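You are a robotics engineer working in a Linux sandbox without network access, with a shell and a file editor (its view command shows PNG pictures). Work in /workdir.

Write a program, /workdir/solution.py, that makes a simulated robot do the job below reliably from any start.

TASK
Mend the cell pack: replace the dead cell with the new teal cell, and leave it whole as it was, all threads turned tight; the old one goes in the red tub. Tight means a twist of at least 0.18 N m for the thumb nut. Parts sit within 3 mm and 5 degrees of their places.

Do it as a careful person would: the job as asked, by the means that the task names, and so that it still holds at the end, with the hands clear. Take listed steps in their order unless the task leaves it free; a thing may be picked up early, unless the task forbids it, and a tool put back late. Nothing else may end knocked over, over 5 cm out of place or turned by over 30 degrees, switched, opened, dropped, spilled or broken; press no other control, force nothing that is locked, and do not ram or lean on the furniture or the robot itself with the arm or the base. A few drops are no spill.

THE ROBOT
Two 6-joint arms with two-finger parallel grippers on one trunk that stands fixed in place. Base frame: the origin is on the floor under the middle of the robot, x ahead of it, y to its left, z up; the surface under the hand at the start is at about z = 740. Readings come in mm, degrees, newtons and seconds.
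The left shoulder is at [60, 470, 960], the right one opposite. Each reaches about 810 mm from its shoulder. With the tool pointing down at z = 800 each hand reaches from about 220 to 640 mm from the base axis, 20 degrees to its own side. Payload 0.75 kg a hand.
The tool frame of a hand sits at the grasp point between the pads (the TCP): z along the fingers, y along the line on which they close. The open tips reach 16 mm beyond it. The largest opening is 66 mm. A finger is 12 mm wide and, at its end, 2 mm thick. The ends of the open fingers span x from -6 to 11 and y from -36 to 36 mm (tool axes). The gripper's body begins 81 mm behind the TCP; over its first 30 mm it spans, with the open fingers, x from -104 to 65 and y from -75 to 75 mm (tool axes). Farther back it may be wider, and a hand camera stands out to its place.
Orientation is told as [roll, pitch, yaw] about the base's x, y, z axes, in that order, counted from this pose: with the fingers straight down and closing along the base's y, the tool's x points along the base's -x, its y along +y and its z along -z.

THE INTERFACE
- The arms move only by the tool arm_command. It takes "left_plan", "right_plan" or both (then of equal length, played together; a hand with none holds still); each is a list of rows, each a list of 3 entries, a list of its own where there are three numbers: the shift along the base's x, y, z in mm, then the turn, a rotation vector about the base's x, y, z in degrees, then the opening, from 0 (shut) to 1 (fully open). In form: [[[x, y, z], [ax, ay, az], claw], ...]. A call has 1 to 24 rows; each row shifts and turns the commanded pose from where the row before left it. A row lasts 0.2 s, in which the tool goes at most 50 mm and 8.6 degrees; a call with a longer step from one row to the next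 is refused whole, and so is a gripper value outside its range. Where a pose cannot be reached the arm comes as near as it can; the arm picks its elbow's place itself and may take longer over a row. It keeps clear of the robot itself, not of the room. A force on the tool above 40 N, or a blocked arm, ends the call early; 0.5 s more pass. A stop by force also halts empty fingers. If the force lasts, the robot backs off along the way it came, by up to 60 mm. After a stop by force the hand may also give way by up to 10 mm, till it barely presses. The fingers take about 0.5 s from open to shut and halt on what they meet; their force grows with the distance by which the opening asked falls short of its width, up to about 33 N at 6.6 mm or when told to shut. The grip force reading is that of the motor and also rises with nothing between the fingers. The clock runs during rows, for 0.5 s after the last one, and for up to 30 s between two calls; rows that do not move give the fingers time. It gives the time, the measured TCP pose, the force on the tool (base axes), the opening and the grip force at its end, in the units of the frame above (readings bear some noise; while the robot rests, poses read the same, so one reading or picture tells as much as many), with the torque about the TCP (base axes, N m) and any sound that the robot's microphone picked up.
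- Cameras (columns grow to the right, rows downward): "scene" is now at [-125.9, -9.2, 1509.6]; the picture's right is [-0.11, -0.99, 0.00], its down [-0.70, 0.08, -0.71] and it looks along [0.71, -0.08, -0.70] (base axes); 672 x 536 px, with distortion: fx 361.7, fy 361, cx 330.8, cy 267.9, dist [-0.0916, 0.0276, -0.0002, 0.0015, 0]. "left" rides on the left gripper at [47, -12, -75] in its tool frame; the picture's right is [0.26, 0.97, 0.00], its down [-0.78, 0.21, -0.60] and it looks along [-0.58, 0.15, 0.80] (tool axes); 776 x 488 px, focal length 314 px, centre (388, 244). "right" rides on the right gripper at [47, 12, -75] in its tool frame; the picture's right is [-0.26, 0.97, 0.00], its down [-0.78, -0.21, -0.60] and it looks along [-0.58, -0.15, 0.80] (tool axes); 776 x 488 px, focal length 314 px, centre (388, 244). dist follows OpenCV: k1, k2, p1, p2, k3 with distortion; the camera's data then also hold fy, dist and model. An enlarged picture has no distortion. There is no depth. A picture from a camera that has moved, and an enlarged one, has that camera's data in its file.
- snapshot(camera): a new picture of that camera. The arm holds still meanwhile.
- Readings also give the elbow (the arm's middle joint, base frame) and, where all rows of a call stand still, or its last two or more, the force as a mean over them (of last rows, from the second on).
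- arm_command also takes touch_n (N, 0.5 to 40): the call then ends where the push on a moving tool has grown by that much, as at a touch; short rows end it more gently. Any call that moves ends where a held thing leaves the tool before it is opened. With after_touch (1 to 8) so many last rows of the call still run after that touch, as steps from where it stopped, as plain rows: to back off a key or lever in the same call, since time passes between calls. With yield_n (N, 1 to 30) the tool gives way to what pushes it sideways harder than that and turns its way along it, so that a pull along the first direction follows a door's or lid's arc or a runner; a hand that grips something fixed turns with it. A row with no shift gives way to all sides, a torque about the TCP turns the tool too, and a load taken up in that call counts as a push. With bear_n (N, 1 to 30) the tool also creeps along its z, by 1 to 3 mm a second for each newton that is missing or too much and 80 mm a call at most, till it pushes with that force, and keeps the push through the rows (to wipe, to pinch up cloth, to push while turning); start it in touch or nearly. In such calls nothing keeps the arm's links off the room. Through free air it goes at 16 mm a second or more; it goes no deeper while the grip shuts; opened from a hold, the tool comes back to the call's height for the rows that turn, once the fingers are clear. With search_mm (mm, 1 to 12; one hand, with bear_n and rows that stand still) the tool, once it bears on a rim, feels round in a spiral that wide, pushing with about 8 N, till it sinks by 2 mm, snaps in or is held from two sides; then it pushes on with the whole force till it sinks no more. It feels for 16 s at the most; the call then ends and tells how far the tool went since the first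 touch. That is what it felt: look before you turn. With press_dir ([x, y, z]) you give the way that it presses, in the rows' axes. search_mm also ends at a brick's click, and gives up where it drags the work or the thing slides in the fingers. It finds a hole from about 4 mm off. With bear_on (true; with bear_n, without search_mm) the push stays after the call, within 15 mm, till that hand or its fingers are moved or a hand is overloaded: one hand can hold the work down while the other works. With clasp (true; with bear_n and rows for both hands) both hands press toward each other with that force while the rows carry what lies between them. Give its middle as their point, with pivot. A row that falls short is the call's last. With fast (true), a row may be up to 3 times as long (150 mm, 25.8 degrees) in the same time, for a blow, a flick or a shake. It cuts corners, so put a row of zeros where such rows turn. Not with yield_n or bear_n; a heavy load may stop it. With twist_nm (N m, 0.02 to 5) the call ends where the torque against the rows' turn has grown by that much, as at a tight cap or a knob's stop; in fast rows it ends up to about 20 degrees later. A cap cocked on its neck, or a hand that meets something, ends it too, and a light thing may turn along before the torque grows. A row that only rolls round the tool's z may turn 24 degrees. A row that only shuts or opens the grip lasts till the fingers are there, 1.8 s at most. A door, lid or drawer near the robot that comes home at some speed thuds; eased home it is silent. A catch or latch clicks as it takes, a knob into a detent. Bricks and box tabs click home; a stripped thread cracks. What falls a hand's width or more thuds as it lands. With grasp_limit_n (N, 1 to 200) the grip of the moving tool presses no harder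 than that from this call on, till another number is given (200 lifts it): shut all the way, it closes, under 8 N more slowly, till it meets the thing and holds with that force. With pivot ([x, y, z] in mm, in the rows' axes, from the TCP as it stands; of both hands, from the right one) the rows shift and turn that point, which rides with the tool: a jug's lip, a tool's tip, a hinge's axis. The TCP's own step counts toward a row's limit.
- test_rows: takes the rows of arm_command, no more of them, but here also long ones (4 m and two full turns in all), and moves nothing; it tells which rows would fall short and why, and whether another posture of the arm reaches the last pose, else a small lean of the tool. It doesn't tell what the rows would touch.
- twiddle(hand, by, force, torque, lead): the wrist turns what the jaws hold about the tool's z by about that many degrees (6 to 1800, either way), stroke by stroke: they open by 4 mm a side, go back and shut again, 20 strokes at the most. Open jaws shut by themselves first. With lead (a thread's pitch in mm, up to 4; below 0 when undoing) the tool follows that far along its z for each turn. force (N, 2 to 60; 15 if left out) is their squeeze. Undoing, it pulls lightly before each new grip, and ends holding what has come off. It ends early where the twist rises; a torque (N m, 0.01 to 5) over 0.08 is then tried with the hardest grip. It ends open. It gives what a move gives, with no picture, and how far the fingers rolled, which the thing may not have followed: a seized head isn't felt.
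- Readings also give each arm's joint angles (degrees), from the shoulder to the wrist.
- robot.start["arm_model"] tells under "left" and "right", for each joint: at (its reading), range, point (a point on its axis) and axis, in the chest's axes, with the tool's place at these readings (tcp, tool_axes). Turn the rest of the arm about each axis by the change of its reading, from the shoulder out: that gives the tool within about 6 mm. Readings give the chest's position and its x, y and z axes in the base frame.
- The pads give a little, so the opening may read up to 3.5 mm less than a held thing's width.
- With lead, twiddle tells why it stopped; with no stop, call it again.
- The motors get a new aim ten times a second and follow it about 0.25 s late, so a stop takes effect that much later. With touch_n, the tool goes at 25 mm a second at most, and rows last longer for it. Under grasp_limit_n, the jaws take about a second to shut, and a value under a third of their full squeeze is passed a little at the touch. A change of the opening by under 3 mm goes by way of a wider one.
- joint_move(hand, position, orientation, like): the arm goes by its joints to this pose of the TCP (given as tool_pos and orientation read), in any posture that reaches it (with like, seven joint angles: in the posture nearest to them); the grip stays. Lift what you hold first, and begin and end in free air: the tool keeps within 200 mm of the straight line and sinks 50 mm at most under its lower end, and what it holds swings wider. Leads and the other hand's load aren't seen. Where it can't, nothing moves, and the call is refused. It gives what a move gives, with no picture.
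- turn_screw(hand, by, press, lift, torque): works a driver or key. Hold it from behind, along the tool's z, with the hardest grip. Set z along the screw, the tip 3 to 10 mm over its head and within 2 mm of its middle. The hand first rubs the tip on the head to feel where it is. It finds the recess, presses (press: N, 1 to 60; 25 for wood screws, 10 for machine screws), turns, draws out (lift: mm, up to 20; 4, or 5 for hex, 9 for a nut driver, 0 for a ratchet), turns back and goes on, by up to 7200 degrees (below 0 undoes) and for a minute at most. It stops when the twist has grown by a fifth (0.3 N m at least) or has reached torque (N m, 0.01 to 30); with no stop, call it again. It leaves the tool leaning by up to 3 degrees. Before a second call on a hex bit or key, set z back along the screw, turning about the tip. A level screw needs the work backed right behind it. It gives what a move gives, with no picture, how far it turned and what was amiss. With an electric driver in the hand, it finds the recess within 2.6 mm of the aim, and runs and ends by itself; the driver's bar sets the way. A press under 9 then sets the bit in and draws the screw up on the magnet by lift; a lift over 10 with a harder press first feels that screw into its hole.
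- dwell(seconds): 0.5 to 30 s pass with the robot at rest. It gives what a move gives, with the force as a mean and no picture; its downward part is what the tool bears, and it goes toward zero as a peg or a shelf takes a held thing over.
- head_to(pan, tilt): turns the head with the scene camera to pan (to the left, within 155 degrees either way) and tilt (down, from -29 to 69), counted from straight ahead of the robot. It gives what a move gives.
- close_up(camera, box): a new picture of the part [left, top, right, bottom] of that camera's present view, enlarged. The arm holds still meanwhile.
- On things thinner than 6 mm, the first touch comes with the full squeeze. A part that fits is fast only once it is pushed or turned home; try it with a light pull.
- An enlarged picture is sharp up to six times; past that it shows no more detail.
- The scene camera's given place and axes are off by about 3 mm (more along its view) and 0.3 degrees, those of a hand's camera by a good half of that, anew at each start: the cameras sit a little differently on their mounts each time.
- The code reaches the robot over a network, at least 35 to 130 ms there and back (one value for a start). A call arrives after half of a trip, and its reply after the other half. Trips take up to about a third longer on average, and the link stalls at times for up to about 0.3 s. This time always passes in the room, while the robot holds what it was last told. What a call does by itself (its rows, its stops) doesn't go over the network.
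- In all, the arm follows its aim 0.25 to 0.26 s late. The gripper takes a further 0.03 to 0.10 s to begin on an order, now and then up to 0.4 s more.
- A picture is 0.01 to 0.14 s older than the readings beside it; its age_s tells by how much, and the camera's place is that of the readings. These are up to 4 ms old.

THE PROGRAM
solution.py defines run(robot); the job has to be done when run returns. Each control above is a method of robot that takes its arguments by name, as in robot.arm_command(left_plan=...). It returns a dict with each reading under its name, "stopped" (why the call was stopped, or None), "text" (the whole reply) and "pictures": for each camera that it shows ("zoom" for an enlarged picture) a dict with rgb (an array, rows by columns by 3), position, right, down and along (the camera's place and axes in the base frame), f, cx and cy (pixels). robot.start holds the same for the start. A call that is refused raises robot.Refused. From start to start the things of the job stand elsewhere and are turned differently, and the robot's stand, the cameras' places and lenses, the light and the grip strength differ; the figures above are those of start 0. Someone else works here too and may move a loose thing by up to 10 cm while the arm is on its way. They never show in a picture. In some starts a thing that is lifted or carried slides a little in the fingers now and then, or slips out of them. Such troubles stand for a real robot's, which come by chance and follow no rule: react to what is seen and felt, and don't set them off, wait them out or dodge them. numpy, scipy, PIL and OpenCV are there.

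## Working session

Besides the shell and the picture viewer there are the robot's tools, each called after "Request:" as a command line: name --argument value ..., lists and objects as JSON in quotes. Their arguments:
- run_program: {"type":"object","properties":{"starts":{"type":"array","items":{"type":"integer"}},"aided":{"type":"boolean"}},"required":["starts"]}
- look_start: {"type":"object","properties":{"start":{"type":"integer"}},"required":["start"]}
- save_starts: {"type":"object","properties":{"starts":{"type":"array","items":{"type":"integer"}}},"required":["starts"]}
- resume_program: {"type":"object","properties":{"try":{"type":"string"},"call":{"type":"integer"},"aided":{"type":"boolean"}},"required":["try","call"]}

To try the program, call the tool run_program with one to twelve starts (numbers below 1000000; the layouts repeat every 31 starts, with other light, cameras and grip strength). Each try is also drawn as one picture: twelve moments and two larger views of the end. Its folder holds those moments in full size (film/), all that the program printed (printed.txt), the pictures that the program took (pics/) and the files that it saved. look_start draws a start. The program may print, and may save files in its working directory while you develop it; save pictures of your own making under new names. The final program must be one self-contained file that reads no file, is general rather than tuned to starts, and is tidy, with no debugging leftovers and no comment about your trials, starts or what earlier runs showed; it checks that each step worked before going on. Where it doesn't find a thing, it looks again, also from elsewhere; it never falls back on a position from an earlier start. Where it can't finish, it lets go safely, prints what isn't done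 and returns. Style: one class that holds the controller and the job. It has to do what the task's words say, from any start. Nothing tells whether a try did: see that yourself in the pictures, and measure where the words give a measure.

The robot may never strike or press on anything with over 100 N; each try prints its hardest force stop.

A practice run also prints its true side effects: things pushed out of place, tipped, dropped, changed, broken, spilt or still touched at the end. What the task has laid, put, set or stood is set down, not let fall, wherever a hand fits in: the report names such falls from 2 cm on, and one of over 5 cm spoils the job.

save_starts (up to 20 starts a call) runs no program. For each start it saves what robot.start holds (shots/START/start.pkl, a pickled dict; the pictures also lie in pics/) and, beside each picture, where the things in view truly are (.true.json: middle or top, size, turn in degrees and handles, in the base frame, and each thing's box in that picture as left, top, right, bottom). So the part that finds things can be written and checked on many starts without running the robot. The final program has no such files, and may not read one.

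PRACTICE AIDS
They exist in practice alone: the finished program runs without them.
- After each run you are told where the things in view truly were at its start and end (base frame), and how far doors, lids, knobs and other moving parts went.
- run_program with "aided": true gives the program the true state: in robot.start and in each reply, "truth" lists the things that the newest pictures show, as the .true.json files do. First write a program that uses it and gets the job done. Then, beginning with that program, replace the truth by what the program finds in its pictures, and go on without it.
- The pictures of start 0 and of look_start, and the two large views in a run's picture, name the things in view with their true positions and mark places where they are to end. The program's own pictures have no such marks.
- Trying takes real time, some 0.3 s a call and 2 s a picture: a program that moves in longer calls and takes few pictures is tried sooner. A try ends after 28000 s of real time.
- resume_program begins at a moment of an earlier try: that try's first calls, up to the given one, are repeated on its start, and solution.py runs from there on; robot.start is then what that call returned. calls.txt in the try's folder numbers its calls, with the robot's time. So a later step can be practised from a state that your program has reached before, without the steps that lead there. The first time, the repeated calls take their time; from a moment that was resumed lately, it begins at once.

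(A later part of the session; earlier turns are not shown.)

```bash
cd /workdir && cat src/e_move.py src/f_plan.py
```

```text
    # ------------------------------------------------------------ moving

    def take(self, reading):
        """Take in the readings that a call gave back."""
        self.reading = reading
        for hand, arm in self.arms.items():
            angles = np.array(reading[hand + "_joint angles"])[JOINTS]
            tool, rates = self.chain(hand, angles)
            # The tool's pose is read more finely than the joints are.
            angles = angles + np.linalg.solve(rates.T @ rates + np.eye(6), rates.T @ gap(self.read_tool(hand), tool))
            keep = np.exp(-norm(angles - arm.angles) / 40)
            slot = self.slots[hand, "drift"]
            self.state[slot] *= keep
            self.doubt[slot] *= keep
            self.doubt[:, slot] *= keep
            self.loosen((hand, "drift"), DRIFT * np.sqrt(1 - keep ** 2))
            arm.angles = angles
        return reading

    def solve(self, hand, goal, angles=None):
        """The joint readings that put the tool truly at the goal, or None if it is out of reach."""
        arm = self.arms[hand]
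        angles = arm.angles if angles is None else angles
        for _ in range(30):
            tool, rates = self.true_tool(hand, angles)
            miss = gap(goal, tool)
            if norm(miss) < 0.02:
                within = (angles > arm.limits[:, 0] + 1).all() and (angles < arm.limits[:, 1] - 1).all()
                return angles if within else None
            step = np.linalg.solve(rates.T @ rates + 1e-3 * np.eye(6), rates.T @ miss)
            angles = angles + step * min(1, 25 / np.abs(step).max())
        return None

    def command(self, hand, aims, **options):
        """Send the motors' aims, one row each, dividing steps that are too long; whether all rows ran."""
        arm = self.arms[hand]
        longest = 3 if options.get("fast") else 1
        ends = [arm.aim]
        for aim in aims:
            step = gap(self.chain(hand, aim)[0], self.chain(hand, ends[-1])[0])
            parts = int(max(norm(step[:3]) / 45, norm(step[3:]) / 8, max(abs(aim - ends[-1])) / 8) / longest) + 1
            ends += list(np.linspace(ends[-1], aim, parts + 1)[1:])
        for first in range(1, len(ends), 24):
            rows = []
            for arm.aim in ends[first:first + 24]:
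                step = gap(self.chain(hand, arm.aim)[0], arm.sent)
                shift, turn = step[:3].round(1), step[3:].round(2)
                arm.sent[:3, :3] = pose(turn=turn)[:3, :3] @ arm.sent[:3, :3]
                arm.sent[:3, 3] += shift
                rows.append([shift.tolist(), turn.tolist(), float(arm.claw)])
            stopped = self.take(self.robot.arm_command(**{hand + "_plan": rows}, **options))["stopped"]
            if stopped:
                arm.aim = arm.angles + self.trailing(hand, arm.angles)[0]
                arm.sent = self.chain(hand, arm.aim)[0]
                arm.unsure += np.diag(np.square([0] * 6 + REBASED))
            name = self.held(hand)
            if name and (self.reading[hand + "_opening"] < 2 or "left the tool" in (stopped or "")):
                self.hand_over(name, None, [5] * 6)
                raise Mishap("the %s has slipped from the fingers" % name, name)
            if stopped and "torque grew" in stopped:
                return False
            if stopped:
                raise Mishap("the %s arm was %s" % (hand, stopped))
        return True

    def trailing(self, hand, angles):
        """By how much the joints trail their aims: the steady part, and the part that opposes their way."""
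        reach = -np.degrees(self.chain(hand, angles)[1][2, 1]) / 400
        shoulder = np.eye(6)[1]
        return self.arms[hand].offset - 1.25 * reach * shoulder, SLACK + 0.85 * reach * shoulder

    def lag(self, hand):
        arm = self.arms[hand]
        return arm.aim - self.trailing(hand, arm.angles)[0] - arm.angles

    def follow(self, hand, path, free=True, **options):
        """Lead the joints along a path, each aim ahead by what friction holds that joint back."""
        arm = self.arms[hand]
        start = before = arm.angles
        slack = self.trailing(hand, start)[1]
        lead, aims = np.clip(self.lag(hand), -slack, slack), []
        for angles in path:
            steady, slack = self.trailing(hand, angles)
            lead = np.where(np.abs(angles - before) > 0.02, slack * np.sign(angles - before), lead)
            aims.append(angles + steady + lead)
            before = angles
        done = self.command(hand, aims + aims[-1:], **options)
        if done and free:
            self.adapt(hand, self.lag(hand) - lead, np.abs(arm.angles - start) > 0.4)
        return done

    def adapt(self, hand, surplus, moved):
        """Put what the moved joints trail too much down to their offsets and to the error of the aim."""
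        arm = self.arms[hand]
        tool, rates = self.chain(hand, arm.angles)
        effects = np.c_[np.eye(6), inv(rates)[:, :3], inv(rates)[:, 3:] @ tool[:3, :3]]
        arm.unsure += np.diag([0.06] * 9 + [0.01] * 3) ** 2
        shared = arm.unsure @ effects[moved].T
        gain = shared @ inv(effects[moved] @ shared + 0.3 ** 2 * np.eye(moved.sum()))
        change = gain @ np.clip(surplus, -1.5, 1.5)[moved]
        arm.unsure -= gain @ shared.T
        arm.offset, arm.aim = arm.offset + change[:6], arm.aim - effects[:, 6:] @ change[6:]
        arm.sent = self.chain(hand, arm.aim)[0]

    def line(self, hand, goals, step):
        """The joints' path for straight moves of the tool to a goal, or through several, in steps of so many mm."""
        start, path, angles = self.where(hand), [], None
        for goal in np.reshape(goals, (-1, 4, 4)):
            way = gap(goal, start)
            for share in np.linspace(0, 1, int(max(norm(way[:3]) / step, norm(way[3:]) / min(step, 7))) + 2)[1:]:
                between = pose(turn=share * way[3:]) @ start
                between[:3, 3] = start[:3, 3] + share * way[:3]
                angles = self.solve(hand, between, angles)
                if angles is None:
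                    raise Mishap("the %s hand cannot reach its goal" % hand)
                path.append(angles)
            start = goal
        return path

    def move(self, hand, goal, step=25, **options):
        return self.follow(hand, self.line(hand, goal, step), **options)

    def settle(self, hand, goal, within=1.0, beyond=TIP, weights=np.diag([1, 1, 0.6, 0.6, 0.6, 1]), tries=10):
        """Edge the tool toward the goal till the weighted miss of a point so far beyond the TCP is small.

        A joint that breaks loose stops a little at random, so only those move that do more good than harm.
        """
        arm = self.arms[hand]
        for left in range(tries, -1, -1):
            tool, rates = self.true_tool(hand, arm.angles)
            miss = weights @ gap(goal @ pose((0, 0, beyond)), tool @ pose((0, 0, beyond)))
            if norm(miss) < within * (1.5 - 0.5 * left / tries) or not left:
                return
            if norm(self.reading[hand + "_contact_force"]) > 28:
                raise Mishap("the %s hand has met something" % hand)
            rates[:3] += np.cross(np.radians(rates[3:].T), beyond * tool[:3, 2]).T
            rates = weights @ rates
            steps = [np.linalg.solve((rates * use).T @ (rates * use) + 0.02 * np.eye(6), (rates * use).T @ miss)
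                     for use in itertools.product((1, 0), repeat=6) if any(use)]
            step = min(steps, key=lambda s: np.hypot(norm(miss - rates @ s), norm(rates * SCATTER * (s != 0))))
            steady, slack = self.trailing(hand, arm.angles)
            way = np.sign(step)
            aim = arm.angles + steady + step + way * slack
            run_up = aim - way * (np.abs(step) < 0.4) * (2 * slack + np.abs(step) + 0.6)
            start = arm.angles
            self.command(hand, [run_up] * 2 + [aim] * 2)
            self.adapt(hand, start + step - arm.angles, way != 0)

    def grip(self, hand, opening, **options):
        """Set the jaws to this opening; gives the opening that they come to."""
        arm = self.arms[hand]
        arm.claw = min(opening / SPAN, 1)
        self.command(hand, [arm.aim] * 2, **options)
        return self.reading[hand + "_opening"]

    def roll(self, hand, opening, to, rows, **options):
        """Set the jaws, then turn the last joint alone to this angle (anticlockwise from above is up)."""
        arm = self.arms[hand]
        arm.claw = opening / SPAN
        return self.command(hand, np.linspace(arm.aim, np.r_[arm.aim[:5], to * arm.sense], rows), fast=True, **options)

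    def load(self, hand):
        """The points of what a hand holds, in the tool's frame."""
        name = self.held(hand)
        return apply(inv(self.where(hand)) @ self.where(name), KINDS[name].points) if name else np.zeros((0, 3))

    def above(self, hand, tool):
        """The tool raised above all things; where the arm is too short for that, its wrist leans back."""
        load, tips = self.load(hand), apply(tool, (0, 0, TIP))
        outward = yawed(heading(tips - self.arms[hand].shoulder), tips)
        tops = [aloft(outward @ pose(turn=(0, -lean, 0)) @ inv(outward) @ tool, load) for lean in range(0, 31, 2)]
        return next((top for top in tops if self.posture(hand, top)[1] < STRETCH + 3), tops[0])

    def rise(self, hand):
        top = self.above(hand, self.where(hand))
        if top[2, 3] > self.where(hand)[2, 3] + 6:
            self.move(hand, top, 15)

    def travel(self, hand, goal):
        """Rise above all things and swing over to the goal, staying that high."""
        self.rise(hand)
        start, load = self.arms[hand].angles, self.load(hand)
        goal = self.above(hand, goal)
        end = self.solve(hand, goal, self.posture(hand, goal)[0])
        if end is None:
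            raise Mishap("the %s hand cannot reach its goal" % hand)
        path = []
        for angles in np.linspace(start, end, int(np.abs((end - start) / (4, 4, 5, 7, 7, 7)).max()) + 3)[1:]:
            higher = self.solve(hand, aloft(self.true_tool(hand, angles)[0], load), angles)
            path.append(angles if higher is None else higher)
        self.follow(hand, path)

    def make_way(self, busy=None):
        """Park the hands, but for the busy one, beside their shoulders."""
        for hand, arm in self.arms.items():
            goal = tool_at(arm.shoulder + (200, 90 * np.sign(arm.shoulder[1]), 110), 0)
            if hand != busy and norm(gap(goal, self.where(hand))) > 30:
                self.travel(hand, goal)

    # ------------------------------------------------------------ planning

    def reach(self, points, hand=None):
        """How far points lie from a shoulder, seen from above."""
        return norm(points[..., :2] - self.arms[hand or self.main].shoulder[:2], axis=-1)

    def posture(self, hand, tool):
        """Roughly the joint angles for a pose, with the elbow up, and how far the wrist is from the shoulder."""
        wrist = apply(tool, (0, 0, -WRIST)) - self.arms[hand].shoulder
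        rise = np.degrees(np.arcsin(wrist[2] / norm(wrist)))
        bend = np.degrees(np.arccos(min(norm(wrist) / 606, 0.99)))
        forearm = (yawed(heading(wrist)) @ pose(turn=(0, bend - rise, 0)))[:3, :3]
        (across_x, across_y, ahead), (_, _, aside), (_, _, up) = forearm.T @ tool[:3, :3]
        hand_joints = np.degrees([np.arctan2(-aside, -up), np.arccos(ahead), np.arctan2(-across_y, -across_x)])
        angles = np.r_[-heading(wrist), 79 - rise - bend, 11 + 2 * bend, hand_joints]
        angles[[0, 3, 5]] *= self.arms[hand].sense
        return angles, norm(wrist)

    def obstacles(self, *ignored):
        """The points of the known things on the table, but for these and what is on them."""
        points = [apply(self.where(name), cloud(thing.solids)) for name, thing in self.things.items()
                  if name not in ignored and thing.on not in ignored + HANDS]
        return cKDTree(np.concatenate(points + [np.zeros((1, 3))]))

    def strain(self, hand, name, place, hold, obstacles, short=2.5, gape=WIDE):
        """How awkward it is to grip or release a thing at a place and to rise from there; inf if it can't be.

        The table may stop the fingertips so far short of their goal.
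        """
        tool, cost = place @ hold, 0
        for stop in (tool, aloft(tool, apply(inv(hold), KINDS[name].points[::7]))):
            angles, stretch = self.posture(hand, stop)
            if stretch > STRETCH or not 11 < angles[4] < 115 or abs(angles[3]) > 100 or abs(angles[5]) > 162:
                return np.inf
            if angles[1] > 60 and self.solve(hand, raised(stop, -6), angles) is None:
                return np.inf
            cost += excess(angles[1], 60, 7) + excess(-angles[4], -22, 8)
            cost += excess(stretch, 545, 40) + excess(-angles[4], -40, 25) + (angles[3] / 60) ** 2
        fingers, palm = fingers_at(tool, KINDS[name].girth + gape), apply(tool, PALM)
        if fingers[:, 2].min() < TABLE - short or palm[:, 2].min() < TABLE + 22:
            return np.inf
        points = np.r_[fingers, palm]
        known, vague = (tree.query(points, distance_upper_bound=25)[0].min() for tree in (obstacles, self.clutter))
        cost += (angles[5] / 160) ** 2 + excess(-known, -25, 10) + excess(-vague, -25, 20)
        return cost if known > 3.5 else np.inf

    def best_grip(self, hand, name, holds, then=None):
        """The easiest of these ways to grip a thing, with its cost; `then` is its next place, on the pack."""
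        obstacles, later = self.obstacles(name, self.things[name].on or name), self.obstacles(name, "pack")
        here = self.where(name)
        here = raised(here, max(TABLE - apply(here, KINDS[name].points)[:, 2].min(), 0))
        options = [(off_middle(hold) / 40 + (0 if then is None else self.strain(hand, name, then, hold, later)), hold)
                   for hold in holds]
        return cheapest(options, lambda hold: self.strain(hand, name, here, hold, obstacles, 3, NARROW))

    def room(self, name):
        """A function that tells how far points are from all but the table that is free for this thing."""
        free = self.ground.reshape(MAP_SHAPE) & (morph(self.unseen.reshape(MAP_SHAPE), cv2.MORPH_OPEN, 2) == 0)
        free = np.pad(free[1:-1, 1:-1], 1)

        def squares(points):
            index = np.clip(((points - MAP[0])[..., :2] / MAP_STEP).round(), 0, np.array(MAP_SHAPE) - 1)
            return index[..., 0].astype(int), index[..., 1].astype(int)

        kept = [apply(place, KINDS[other].points) for other, place in self.reserved.items() if other != name]
        free[squares(np.concatenate(kept + [self.obstacles(name).data]))] = False
        distance = MAP_STEP * cv2.distanceTransform(free.astype(np.uint8), cv2.DIST_L2, 5)
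        return lambda points: distance[squares(points)]

    def best_spot(self, hand, name, hold):
        """The best free place on the table for a thing that is held so, with its cost."""
        room, obstacles, options = self.room(name), self.obstacles(name), []
        grid = np.mgrid[200:800:15, -800:800:15, TABLE:TABLE + 1].reshape(3, -1).T
        grid = grid[(room(grid) > 20) & (self.reach(grid) > 300)]
        costs = (excess(np.abs(self.reach(grid) - 440), 50, 40) + 10 * (self.reach(grid) > HANDY + 25)
                 + norm(grid - self.where("pack")[:3, 3], axis=1) / 400)
        wanted = 70 if "cell" in name else 40
        for yaw in range(0, 360, 15):
            margins = room(grid[:, None] + apply(yawed(yaw), cloud(KINDS[name].solids, 12))).min(1)
            options += [(cost + excess(-margin, -wanted, 0.375 * wanted), (yaw, point))
                        for cost, margin, point in zip(costs, margins, grid) if margin > 12]

        def extra(option):
            place = yawed(*option)
            tips = apply(place @ hold, np.array(on_fingers(np.array([0, 5, TIP]), KINDS[name].girth + WIDE)))
            if room(tips).min() <= 4:
                return np.inf
            facing = yawed(heading(option[1] - self.arms[self.main].shoulder), option[1]) if name in ROUND else place
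            fetching = min(self.strain(self.main, name, facing, grip, obstacles) for grip in grips(name, step=180))
            return self.strain(hand, name, place, hold, obstacles, 8) + fetching

        cost, option = cheapest(options, extra)
        return cost, option and yawed(*option)

    def best_in_tub(self, hand, name):
        """The pose, in the tub's frame, in which the held cell touches the floor and lies flattest."""
        tub, hold, options = self.where("tub"), inv(self.where(name)) @ self.where(hand), []
        bearing = heading(tub[:3, 3] - self.arms[hand].shoulder)
        for turn, lean in itertools.product(range(-40, 41, 10), range(0, 76, 3)):
            lying = inv(tub) @ tool_at((0, 0, 0), bearing + turn, lean) @ inv(hold)
            along = yawed(heading(lying[:3, 2]))[:3, 0]
            lying[:2, 3] = -30 * along[:2]
            lying = raised(lying, 4 - apply(lying, KINDS[name].points)[:, 2].min())
            fall = apply(lying, (0, 0, 32.5))[2] - 13
            for x, y in itertools.product(range(-24, 25, 8), repeat=2):
                margin = ((58, 48) - np.abs((x, y)) - 35 * np.abs(along[:2]) - 9 * np.abs(along[1::-1])).min()
                if margin > 3:
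                    options.append((excess(fall, 8, 6) + excess(-margin, -12, 7), pose((x, y, 0)) @ lying))
        obstacles = self.obstacles(name)
        return cheapest(options, lambda place: self.strain(hand, name, tub @ place, hold, obstacles))[1]

    def best_for_pack(self):
        """The nearest place for the pack at which both nuts are handy, with free table all the way there."""
        here, room, options = self.where("pack"), self.room("pack"), []
        plate = cloud([block("plate", 116, 40, 0, 0)], 12)
        shifts = np.mgrid[-180:181:10, -180:181:10, :1].reshape(3, -1).T
        for turn in range(-40, 41, 10):
            far = self.reach(shifts[:, None] + apply(here @ yawed(turn), [(x, 0, 0) for x in POSTS])).max(1)
            margins = [room(share * shifts[:, None] + apply(here @ yawed(share * turn), plate)).min(1)
                       for share in (0, 0.25, 0.5, 0.75, 1)]
            costs = (excess(far, HANDY - 10, 25) + norm(shifts, axis=1) / 80 + abs(turn) / 40
                     + excess(-margins[-1], -25, 15) + 1.5 * (shifts.any(1) | bool(turn)))
            passable = np.min(margins, 0) >= np.minimum(margins[0], 12)
            options += [(cost, (turn, shift)) for cost, shift in zip(costs[passable], shifts[passable])]
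        turn, shift = min(options, key=lambda pair: pair[0])[1]
        return pose(shift) @ here @ yawed(turn)
```

```bash
cd /workdir && cat src/g_handle.py
```

```text
    # ------------------------------------------------------------ handling

    def look_at(self, hand, point, turn=0):
        """A picture of a point from a hand above it, or as near as the hand comes, turned by so much."""
        self.make_way(hand)
        shoulder = self.arms[hand].shoulder
        yaw = heading(point - shoulder) + turn
        spot = apply(yawed(yaw, point), (-55, 0, 0))
        spot = shoulder + (spot - shoulder) * min(1, HANDY / self.reach(spot, hand))
        short = norm((point - spot)[:2]) - 55
        self.travel(hand, tool_at((*spot[:2], CEILING + 35), heading(point - spot), min(short / 8, 25)))
        if not self.held(hand) and self.arms[hand].claw < 1:
            self.grip(hand, SPAN)
        return self.look(hand)

    def bringing(self, hand, place):
        """The tool's pose that brings the held thing to this place."""
        return place @ inv(self.where(self.held(hand))) @ self.where(hand)

    def hover(self, hand, name, hold):
        """Bring the open jaws above a thing, and see that it lies still."""
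        if hold is None:
            raise Mishap("the %s cannot be gripped where it is" % name, name)
        self.make_way(hand)
        self.grip(hand, KINDS[name].girth + (19 if "cell" in name and self.things[name].on else WIDE))
        self.travel(hand, self.where(name) @ hold)
        if self.where(hand)[2, 3] > (self.where(name) @ hold)[2, 3] + 55:
            self.confirm(self.look(hand), self.things[name].on or name)
            self.move(hand, raised(self.where(name) @ hold, 35), 20)
        if all(self.confirm(self.look(hand), name) > 2.5 for _ in range(4)):
            raise Mishap("the %s does not lie still" % name, name)

    def descend(self, hand, goal):
        way = gap(goal, self.where(hand))
        if norm(way[:2]) > 6:
            self.move(hand, raised(goal, -way[2]), 8)
        if way[2] < -6:
            self.move(hand, raised(goal, 1), 8)
        self.settle(hand, goal, 1.2)

    def seize(self, hand, name, hold):
        """Close the jaws on a thing, with the tool at this pose in its frame."""
        self.hover(hand, name, hold)
        goal, girth, loose = self.where(name) @ hold, KINDS[name].girth, self.things[name].on is None
        if loose and self.obstacles(name).query(fingers_at(goal, girth + WIDE))[0].min() < 6:
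            self.grip(hand, girth + NARROW)
        if loose and name == "board":
            # The board is so thin that the fingertips have to rest on the table.
            self.descend(hand, raised(goal, 4))
            self.move(hand, raised(goal, -1.5), 2, free=False)
            self.relax(hand)
        else:
            self.descend(hand, goal)
        if abs(self.grip(hand, 0) - girth) > 3.5:
            raise Mishap("the jaws have missed the %s" % name, name)
        if loose:
            view = self.look(hand)
            if not self.check_grip(view, name):
                raise Mishap("the %s has moved before the jaws shut" % name, name)
            if name == "new cell" and tilt(self.where(name)) > 45:
                self.check_poles(view, name)

    def pick(self, hand, name, hold):
        """Take a thing from the table, or draw it straight up off the pack."""
        self.seize(hand, name, hold)
        guided = self.things[name].on == "pack"
        self.hand_over(name, hand, [1] * 6)
        if guided:
            self.move(hand, raised(self.where(hand), 58 if "cell" in name else 36), 4, free=False)
        self.rise(hand)
        self.check_grip(self.look(hand), name)

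    def fetch(self, name, leans, onward):
        """Pick a loose thing up in the easiest way; onward(hand, hold) gives the cost of what is to follow."""
        def plan(hands):
            options = []
            for hand, lean in itertools.product(hands, leans):
                cost, hold = self.best_grip(hand, name, any_grips(name, lean))
                if hold is not None:
                    options.append((cost + abs(lean) / 40 + 2 * (hand != self.main), (hand, hold)))
            return cheapest(options, lambda option: onward(*option))[1] or (self.main, None)

        view = self.look_at(self.main, self.where(name)[:3, 3])
        if not (name in LONG and self.see(view, name, 0.8, NUDGED)):
            self.confirm(view, name)
        hand, hold = plan(HANDS)
        if hand != self.main:
            self.calibrate(hand)
            hand, hold = plan([hand])
        if hold is None:
            self.make_room(self.main, name)
        self.pick(hand, name, hold)

    def make_room(self, hand, name):
        """Lay aside a loose part that crowds this one, or else sweep this one clear of the pack."""
        own = cKDTree(apply(self.where(name), KINDS[name].points))
        for other in LONG + ROUND:
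            loose = other != name and other in self.things and self.things[other].on is None
            if loose and own.query(apply(self.where(other), KINDS[other].points))[0].min() < 55:
                hold = self.best_grip(hand, other, any_grips(other, 0))[1]
                if hold is not None:
                    self.reserved[name] = self.where(other)
                    self.pick(hand, other, hold)
                    self.lay_aside(hand)
                    return
        self.sweep_clear(hand, name)

    def sweep_clear(self, hand, name):
        """Sweep a part away from the pack: the shut fingertips push it, or ride on it and drag it."""
        pack, girth, obstacles = self.where("pack"), KINDS[name].girth, self.obstacles(name)
        x, y, _ = apply(inv(pack), self.where(name)[:3, 3])
        outward = pack @ yawed(90 * np.sign(y), (x, 0, 0))
        first = max(abs(y) - girth / 2 - 8, 27)
        stops = [outward @ pose((out, 0, np.interp(out, (42, 50), (8, -1)))) for out in np.arange(first, 75, 3)
                 if self.ground[np.argmin(norm(MAP - apply(outward, (out + 20, 0, 0)), axis=1))]]
        if not stops or abs(x) > 180:
            return
        holds = [pose(turn=(0, lean, 0)) @ tool_at((0, 0, 0), yaw) @ pose((-PAD, 0, -TIP))
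                 for lean in (10, 20, 30) for yaw in range(0, 360, 30)]
        hold = cheapest([(0, hold) for hold in holds],
                        lambda hold: self.strain(hand, name, raised(stops[0], 10), hold, obstacles, gape=-girth))[1]
        if hold is not None:
            self.grip(hand, 0)
            self.travel(hand, stops[0] @ hold)
            self.descend(hand, raised(stops[0] @ hold, 16))
            self.move(hand, [stop @ hold for stop in stops], 4, free=False)
            self.rise(hand)

    def turn_over(self, hand):
        """Pass a long part, held face down, to the other hand, which rolls it over by its end and gives it back."""
        name, helper = self.held(hand), HANDS[hand == "left"]
        obstacles = self.obstacles(name)
        bearing = heading(self.arms[helper].shoulder - self.arms[hand].shoulder)
        slope = yawed(bearing, (430, 0, CEILING + 80)) @ pose(turn=(0, -45, 0))
        hold = inv(self.where(name)) @ self.where(hand)
        place = min((slope @ yawed(turn) @ FACE_DOWN for turn in (0, 180)), key=lambda option: (
            self.strain(hand, name, option, hold, obstacles) + (inv(slope) @ option @ hold)[0, 3] / 10))
        self.travel(hand, place @ hold)
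        self.check_grip(self.look(hand), name)
        self.move(hand, self.bringing(hand, place))
        end = inv(place) @ slope @ tool_at((82, 0, 8), 180, 90)
        end = min((end @ yawed(turn) @ pose((-PAD, 0, 0)) for turn in (-90, 90)),
                  key=lambda option: abs(self.posture(helper, place @ option)[0][5]))
        self.grip(helper, 50)
        self.travel(helper, place @ end @ pose((0, 0, -80)))
        self.take_over(helper, name, end, 6)
        angle = self.arms[helper].angles[5] * self.arms[helper].sense
        self.roll(helper, 0, angle - 180 * np.sign(angle), 24)
        for distance in (55, 45):
            hold = min(grips(name), key=lambda grip: norm(gap(self.where(name) @ grip, self.where(hand))[3:]))
            self.move(hand, self.where(name) @ hold @ pose((0, 0, -distance)))
            self.check_grip(self.look(hand), name)
        self.take_over(hand, name, hold, KINDS[name].girth)
        self.make_way(hand)

    def take_over(self, hand, name, hold, width):
        """Grip a thing, where it is so wide, in the other hand, which then lets go and backs off."""
        other = self.things[name].on
        self.move(hand, self.where(name) @ hold, 8)
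        self.settle(hand, self.where(name) @ hold, 1.5)
        if abs(self.grip(hand, 0) - width) > 4:
            raise Mishap("the jaws have missed the %s" % name)
        self.hand_over(name, hand, [6, 6, 6, 4, 4, 4])
        self.grip(other, SPAN)
        self.move(other, self.where(other) @ pose((0, 0, -65)), 10)

    def let_go(self, hand, onto):
        """Open the jaws and draw them up off the thing."""
        self.relax(hand)
        self.hand_over(self.held(hand), onto, [1] * 6)
        self.grip(hand, self.reading[hand + "_opening"] + 17)
        self.move(hand, raised(self.where(hand), 35), 8)

    def put_down(self, hand, place):
        """Lower the held thing, from above its place, till it rests there, and let go."""
        self.move(hand, raised(self.bringing(hand, place), 25), 20)
        self.check_grip(self.look(hand), self.held(hand))
        goal = self.bringing(hand, place)
        self.move(hand, raised(goal, 8), 6)
        self.settle(hand, raised(goal, 8), 3)
        self.move(hand, raised(goal, -3), 2.5, free=False)
        self.let_go(hand, None)

    def lay_aside(self, hand):
        """Set the held thing down, right side up, on a free part of the table."""
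        name = self.held(hand)
        if name in LONG and tilt(inv(self.where(name)) @ self.where(hand)) < 60:
            self.turn_over(hand)
        place = self.best_spot(hand, name, inv(self.where(name)) @ self.where(hand))[1]
        if place is None:
            raise RuntimeError("there is no room for the %s" % name)
        self.travel(hand, self.bringing(hand, place))
        self.put_down(hand, place)
        self.note(name, None, on_table(self.where(name)), [1, 1, 0.1, 0.1, 0.1, 1])
        self.confirm(self.look(hand), name)

    def rub(self, hand, goal, radius):
        """Lead the tool round the goal in a widening spiral, and back to it."""
        spiral = [pose(yawed(50 * i)[:3, 0] * radius * (i + 8) / 28) @ goal for i in range(21)]
        path = [self.solve(hand, stop) for stop in spiral + [goal]]
        self.follow(hand, [angles for angles in path if angles is not None], free=False)

    def dip(self, hand, goal, beyond, half_length):
        """Pass downward through the goal by the shoulder alone, so that no other joint slips astray."""
        def shouldered(angles, drop):
            return angles + np.eye(6)[1] * drop / -way[2]

        angles = self.line(hand, goal, 25)[-1]
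        way = np.radians(np.cross(self.true_tool(hand, angles)[1][3:, 1],
                                  apply(goal, (0, 0, beyond)) - self.arms[hand].shoulder))
        weights = np.diag([1, 1, 0.22, 0.3, 0.3, np.radians(half_length)])
        weights[:2, 2] = -way[:2] / way[2]
        self.settle(hand, self.true_tool(hand, shouldered(angles, -4))[0], 0.55, beyond, weights)
        angles = self.arms[hand].angles
        drop = self.where(hand)[2, 3] - goal[2, 3] + 7
        self.follow(hand, np.linspace(angles, shouldered(angles, drop), 8)[1:], free=False)

    def seat(self, hand, place, entry):
        """Fit the held part to its place on the pack; so far above that place it meets its guide."""
        def goal(height):
            return self.bringing(hand, self.where("pack") @ raised(place, height))

        def height():
            return self.off_place(name)[2]

        name = self.held(hand)
        half_length = KINDS[name].points[:, 0].max()
        # From right above, a long part would hide the pack from the hand's camera.
        self.travel(hand, goal(entry) @ pose((0, -45 * (half_length > 50), 0)))
        self.confirm(self.look(hand), "pack")
        self.travel(hand, goal(entry))
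        for _ in range(6):
            self.move(hand, goal(entry + 6), 10)
            view = self.look(hand)
            self.check_grip(view, name)
            self.see(view, "pack")
            self.dip(hand, goal(entry), self.load(hand)[:, 2].max(), half_length)
            if height() > entry - 3.5:
                self.rub(hand, goal(entry - 4), 5)
            if height() < entry - 3.5:
                break
        else:
            raise Mishap("the %s does not find its seat" % name)
        if name not in NUTS:
            self.move(hand, goal(-4), 3, free=False)
            if height() > 2:
                self.rub(hand, goal(-6), 3)
        self.let_go(hand, "pack")
        self.note(name, "pack", raised(place, max(height(), 0)), [0.6, 0.6, 1.5, 0.6, 0.6, 0.6])
        self.confirm(self.look(hand), name)
        if not self.is_seated(name):
            raise Mishap("the %s has not gone home" % name)

    def is_seated(self, name):
        return self.things[name].on == "pack" and norm(self.off_place(name)[:3]) < (8.5 if name in NUTS else 2.5)

    def stroke(self, hand, name, height, way, **options):
        """Swing the open jaws back, shut them on a nut so far above its place and turn it by nearly a turn.

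        Way 1 undoes the nut and -1 does it up. Gives whether the stroke ran to its end.
        """
        arm, over = self.arms[hand], self.places[name][:3, 3] + (0, 0, 21 + height)
        drawn_aside = norm((self.where(hand)[:3, 3] - apply(self.where("pack"), over))[:2]) > 3.2
        self.roll(hand, 40, -164 * way, 16)
        if drawn_aside:
            self.confirm(self.zoom(self.where(hand)[:3, 3], 400), "pack")
        goal = self.where("pack") @ tool_at(over, heading(-(inv(self.where("pack")) @ self.where(hand))[:3, 0]))
        if norm(gap(goal, self.where(hand)) * (1, 1, 0.7, 0.6, 0.6, 0)) > 2.4:
            self.descend(hand, goal)
            self.relax(hand)
        else:
            self.command(hand, [arm.aim + 0.6 * (self.line(hand, goal, 25)[-1] - arm.angles)])
        done = self.roll(hand, 0, 164 * way, 24, **options)
        if abs(self.reading[hand + "_opening"] - KINDS[name].girth) > 3.5:
            raise Mishap("the jaws have missed the %s" % name)
        return done

    def relax(self, hand):
        """Take the lead against friction out of the aims: rolling would shake the arm toward it."""
        arm = self.arms[hand]
        self.command(hand, [arm.angles + self.trailing(hand, arm.angles)[0]])
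```

```bash
cd /workdir && cat src/h_job.py
```

```text
    # ------------------------------------------------------------ the job's steps

    def survey(self):
        """Find the things of the job and map the table."""
        self.note("pack", None, pose(), [1] * 6)
        self.note("good cells", "pack", pose((0, 0, 13)), [0.01] * 6, row_shape(SOCKETS))
        for name, place in self.places.items():
            self.note(name, "pack", place, [0.01] * 6)
        for name in ("pack", "tub", "new cell"):
            self.find(name)
        self.map_table()
        self.main = min(HANDS, key=lambda hand: self.reach(self.where("pack")[:3, 3], hand))

    def inspect_pack(self):
        """Look at the pack from several sides, which calibrates the arm, and pick out the dead cell."""
        evidence = [[] for _ in SOCKETS]
        for x, turn in ((0, 0), (50, 80), (0, 20), (-50, -80)):
            view = self.look_at(self.main, apply(self.where("pack"), (x, 0, 80)), turn)
            self.see_fingers(view)
            if not self.see(view, "pack"):
                self.confirm(view, "pack")
            self.map_hidden(view)
            evidence = [old + new for old, new in zip(evidence, self.tealness(view))]
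        scores = [np.median(values) if len(values) > 8 else np.inf for values in evidence]
        dead = SOCKETS[int(np.argmin(scores))]
        if min(scores) > np.median(scores) - 0.25:
            raise Mishap("no cell looks dead")
        self.places["dead cell"] = self.places["new cell"] = pose((dead, 0, 13))
        self.note("dead cell", "pack", self.places["dead cell"], [0.01] * 6)
        self.things["good cells"].solids = row_shape(x for x in SOCKETS if x != dead)
        self.remember_home()

    def remember_home(self):
        """Keep a copy of the pack's pose in the filter, where it gains from all later calibration."""
        self.home = self.things["pack"].pose
        self.forget("home", [0] * 6)
        home, pack = self.slots["home"], self.slots["pack"]
        self.state[home] = self.state[pack]
        self.doubt[home] = self.doubt[pack]
        self.doubt[:, home] = self.doubt[:, pack]

    def shift_pack(self, place, near_enough=18):
        """Slide the whole pack, held by its cover, to this place; a second move makes up for the drag."""
        def miss():
            ends = [(x, 0, 0) for x in POSTS]
            return norm(apply(place, ends) - apply(on_table(self.where("pack")), ends), axis=1).max()

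        hand, place, others = self.main, on_table(place), self.obstacles("pack")
        if miss() < near_enough:
            return
        self.seize(hand, "pack", min(grips("pack"), key=lambda grip: sum(
            self.strain(hand, "pack", stop, grip, others) for stop in (self.where("pack"), place))))
        goal = raised(self.where(hand), 3)
        for _ in range(2):
            hold = inv(self.where("pack")) @ self.where(hand)
            goal = place @ inv(on_table(self.where("pack"))) @ goal
            self.move(hand, goal, 5, free=False)
            self.note("pack", None, self.where(hand) @ inv(hold), [1] * 6)
            self.check_grip(self.look(hand), "pack")
            if not near_enough / 3 < miss() < 25:
                break
        self.relax(hand)
        self.note("pack", None, on_table(self.where("pack")), [3, 3, 0.01, 0.01, 0.01, 2])
        self.grip(hand, 52)
        self.rise(hand)
        self.confirm(self.look(hand), "pack")
        if miss() > 22:
            raise Mishap("the pack does not slide to its place")

    def bring_pack_near(self):
        self.reserved = {}
        self.shift_pack(self.best_for_pack())
        for name in ("cover", "board"):
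            place = self.best_spot(self.main, name, grips(name)[0])[1]
            self.reserved.update({} if place is None else {name: place})

    def make_handy(self, name):
        """Have a loose part upright on the table, where the main hand can take it from straight above."""
        def onward(hand, hold):
            return 0 if tilt(self.where(name)) > 120 else self.best_spot(hand, name, hold)[0]

        for _ in range(4):
            for hand in filter(self.held, HANDS):
                self.lay_aside(hand)
            level = tilt(self.where(name)) < 10 and self.where(name)[2, 3] < TABLE + 20
            if level and self.best_grip(self.main, name, grips(name))[0] < 10:
                return
            self.fetch(name, range(0, 64, 3), onward)
        raise Mishap("the %s is still hard to get at" % name)

    def calibrate(self, hand):
        for name, turn in (("tub", 0), ("tub", 60), ("pack", 0)):
            view = self.look_at(hand, self.where(name)[:3, 3], turn)
            self.see_fingers(view)
            if not sum(self.see(view, other) for other in ("tub", "pack")):
                raise Mishap("the %s is not where it was" % name, name)

    def unscrew(self, name):
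        """Undo a nut and lift it off its stud, watching that the pack stays behind."""
        def stud():
            return apply(self.where("pack"), self.places[name][:3, 3])

        hand = self.main
        height = self.reach_for_nut(name)
        for count in range(max(round((THREAD + 0.9 - height) / STROKE), 2)):
            self.stroke(hand, name, min(height + STROKE * count, THREAD - 1), 1)
        self.confirm(self.zoom(stud(), 400), "pack")
        low, before = self.where(hand), stud()
        self.move(hand, raised(low, 10), 2.5, free=False)
        self.loosen("pack", [2, 2, 0, 0, 0, 1])
        stays = self.see(self.zoom(stud(), 400), "pack") and norm(stud() - before) < 1.5
        if not stays or self.where(hand)[2, 3] < low[2, 3] + 4:
            self.move(hand, raised(low, -3), 2.5, free=False)
            raise Mishap("the %s is still on its thread" % name)
        self.note(name, hand, inv(grips(name)[0]), [1] * 6)
        self.rise(hand)
        self.roll(hand, 0, 0, 12)
        self.check_grip(self.look(hand), name)

    def reach_for_nut(self, name):
        """Bring the open jaws above a nut on its stud; gives how far it is above its place."""
        if self.reach(self.where(name)[:3, 3]) > HANDY + 35:
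            self.shift_pack(self.best_for_pack())
        self.loosen(name, [0.3, 0.3, 2, 0, 0, 0])
        self.hover(self.main, name, self.best_grip(self.main, name, grips(name))[1])
        self.relax(self.main)
        return self.off_place(name)[2]

    def take_off(self, name):
        """Take a part off the pack and lay it on the table."""
        if self.things[name].on == "pack" and name in NUTS:
            self.unscrew(name)
        elif self.things[name].on == "pack":
            self.pick(self.main, name, self.best_grip(self.main, name, grips(name))[1])
        self.make_handy(name)

    def discard_cell(self):
        """Draw the dead cell out and lay it in the tub."""
        name = "dead cell"
        if name not in self.things:
            return
        if self.things[name].on == "pack":
            self.pick(self.main, name, self.best_grip(self.main, name, grips(name, step=180))[1])
        elif self.things[name].on is None:
            self.fetch(name, (0, 30, 60, 90, -90), lambda *_: 0)
        hand = self.things[name].on
        for _ in range(2):
            self.confirm(self.zoom(self.where("tub")[:3, 3], 330), "tub")
            place = self.best_in_tub(hand, name)
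            if place is None:
                raise RuntimeError("the tub is out of reach")
            self.travel(hand, self.bringing(hand, self.where("tub") @ place))
        self.put_down(hand, self.where("tub") @ place)
        self.find(name)
        if name in self.things:
            raise Mishap("the dead cell has missed the tub")

    def put_on(self, name):
        """Fetch a part from the table and fit it to the pack."""
        hand, place = self.main, self.places[name]
        is_round = KINDS[name].step < 180
        if self.is_seated(name):
            return
        hold = inv(self.where(name)) @ self.where(hand)
        if self.things[name].on != "pack" and not (self.held(hand) and tilt(hold) > 165 and off_middle(hold) < 20):
            self.make_handy(name)
        if not self.held(hand):
            then = None if is_round else self.where("pack") @ place
            self.pick(hand, name, self.best_grip(hand, name, grips(name), then)[1])
        if is_round:
            hold, others = inv(self.where(name)) @ self.where(hand), self.obstacles("pack")
            yaws = np.array([0, 180]) + 90 * (name in NUTS) - heading(-hold[:3, 0])
            place = min((place @ yawed(yaw) for yaw in yaws),
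                        key=lambda turned: self.strain(hand, name, self.where("pack") @ turned, hold, others))
        self.seat(hand, place, (SPACER_TOP if name == "new cell" else STUD_TOP) - place[2, 3])

    def tighten(self, name):
        """Run a nut down till it stiffens; a fresh grip must then soon meet the full twist."""
        hand, arm = self.main, self.arms[self.main]
        for twist in (0.15, TIGHT, TIGHT, TIGHT):
            height = self.reach_for_nut(name)
            strokes = 0
            while self.stroke(hand, name, max(height - STROKE * strokes - 1, 0), -1, twist_nm=twist):
                strokes += 1
                if strokes > 12:
                    raise Mishap("the %s does not take its thread" % name)
            firm = twist == TIGHT and strokes == 0 and arm.angles[5] * arm.sense > 100
            self.grip(hand, 44)
            self.rise(hand)
            self.note(name, "pack", self.places[name], [0.5, 0.5, 1.5, 0.5, 0.5, 0.5])
            self.confirm(self.look(hand), name)
            if firm and self.off_place(name)[2] < 2:
                return
        raise Mishap("the %s does not get tight" % name)

    def put_pack_back(self):
        self.shift_pack(self.home @ nudge(self.state[self.slots["home"]]), 5)

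    def persist(self, step, *arguments, mishap=None):
        """Carry out a step, trying again after a mishap."""
        for _ in range(8):
            try:
                if mishap:
                    self.recover(mishap)
                return step(*arguments)
            except Mishap as trouble:
                mishap = trouble
                print("%s; trying again" % mishap)
        raise RuntimeError(str(mishap))

    def recover(self, mishap):
        for hand, arm in self.arms.items():
            if not self.held(hand) and arm.claw == 0:
                self.grip(hand, self.reading[hand + "_opening"] + 17)
            self.rise(hand)
        if mishap.lost:
            self.find(mishap.lost)

    def steps(self):
        return [("find the things", self.survey),
                ("pick out the dead cell", self.inspect_pack),
                ("bring the pack within reach", self.bring_pack_near),
                ("bring the new cell within reach", self.make_handy, "new cell"),
                *[("take off the " + name, self.take_off, name) for name in NUTS + ("cover", "board")],
                ("put the dead cell in the tub", self.discard_cell),
                *[("fit the " + name, self.put_on, name) for name in ("new cell", "board", "cover")],
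                *[(verb + name, step, name) for name in NUTS
                  for verb, step in (("fit the ", self.put_on), ("tighten the ", self.tighten))],
                ("put the pack back", self.put_pack_back),
                ("clear the hands", self.clear_hands)]

    def clear_hands(self):
        for hand in filter(self.held, HANDS):
            self.lay_aside(hand)
        self.make_way()

    def give_up(self):
        """Lay down what is held: on free table if that can be done, else gently on what is right below."""
            self.persist(self.clear_hands, mishap=Mishap("the job is broken off"))
        for hand in filter(self.held, HANDS):
            drop = apply(self.where(hand), self.load(hand))[:, 2].min() - TABLE
            with contextlib.suppress(Mishap):
                self.move(hand, raised(self.where(hand), -drop), 4, free=False, touch_n=8)
            with contextlib.suppress(Mishap):
                self.grip(hand, SPAN)
                self.rise(hand)

    def mend(self):
        """Do the job; if a step fails for good, tell what is left undone."""
        steps = self.steps()
        try:
            while steps:
                self.persist(*steps[0][1:])
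                steps.pop(0)
            print("The pack is mended.")
        except Exception as reason:
            print("Stopped: %s. Not done: %s." % (reason, "; ".join(step[0] for step in steps)))
            self.give_up()


def run(robot):
    Mender(robot).mend()
```

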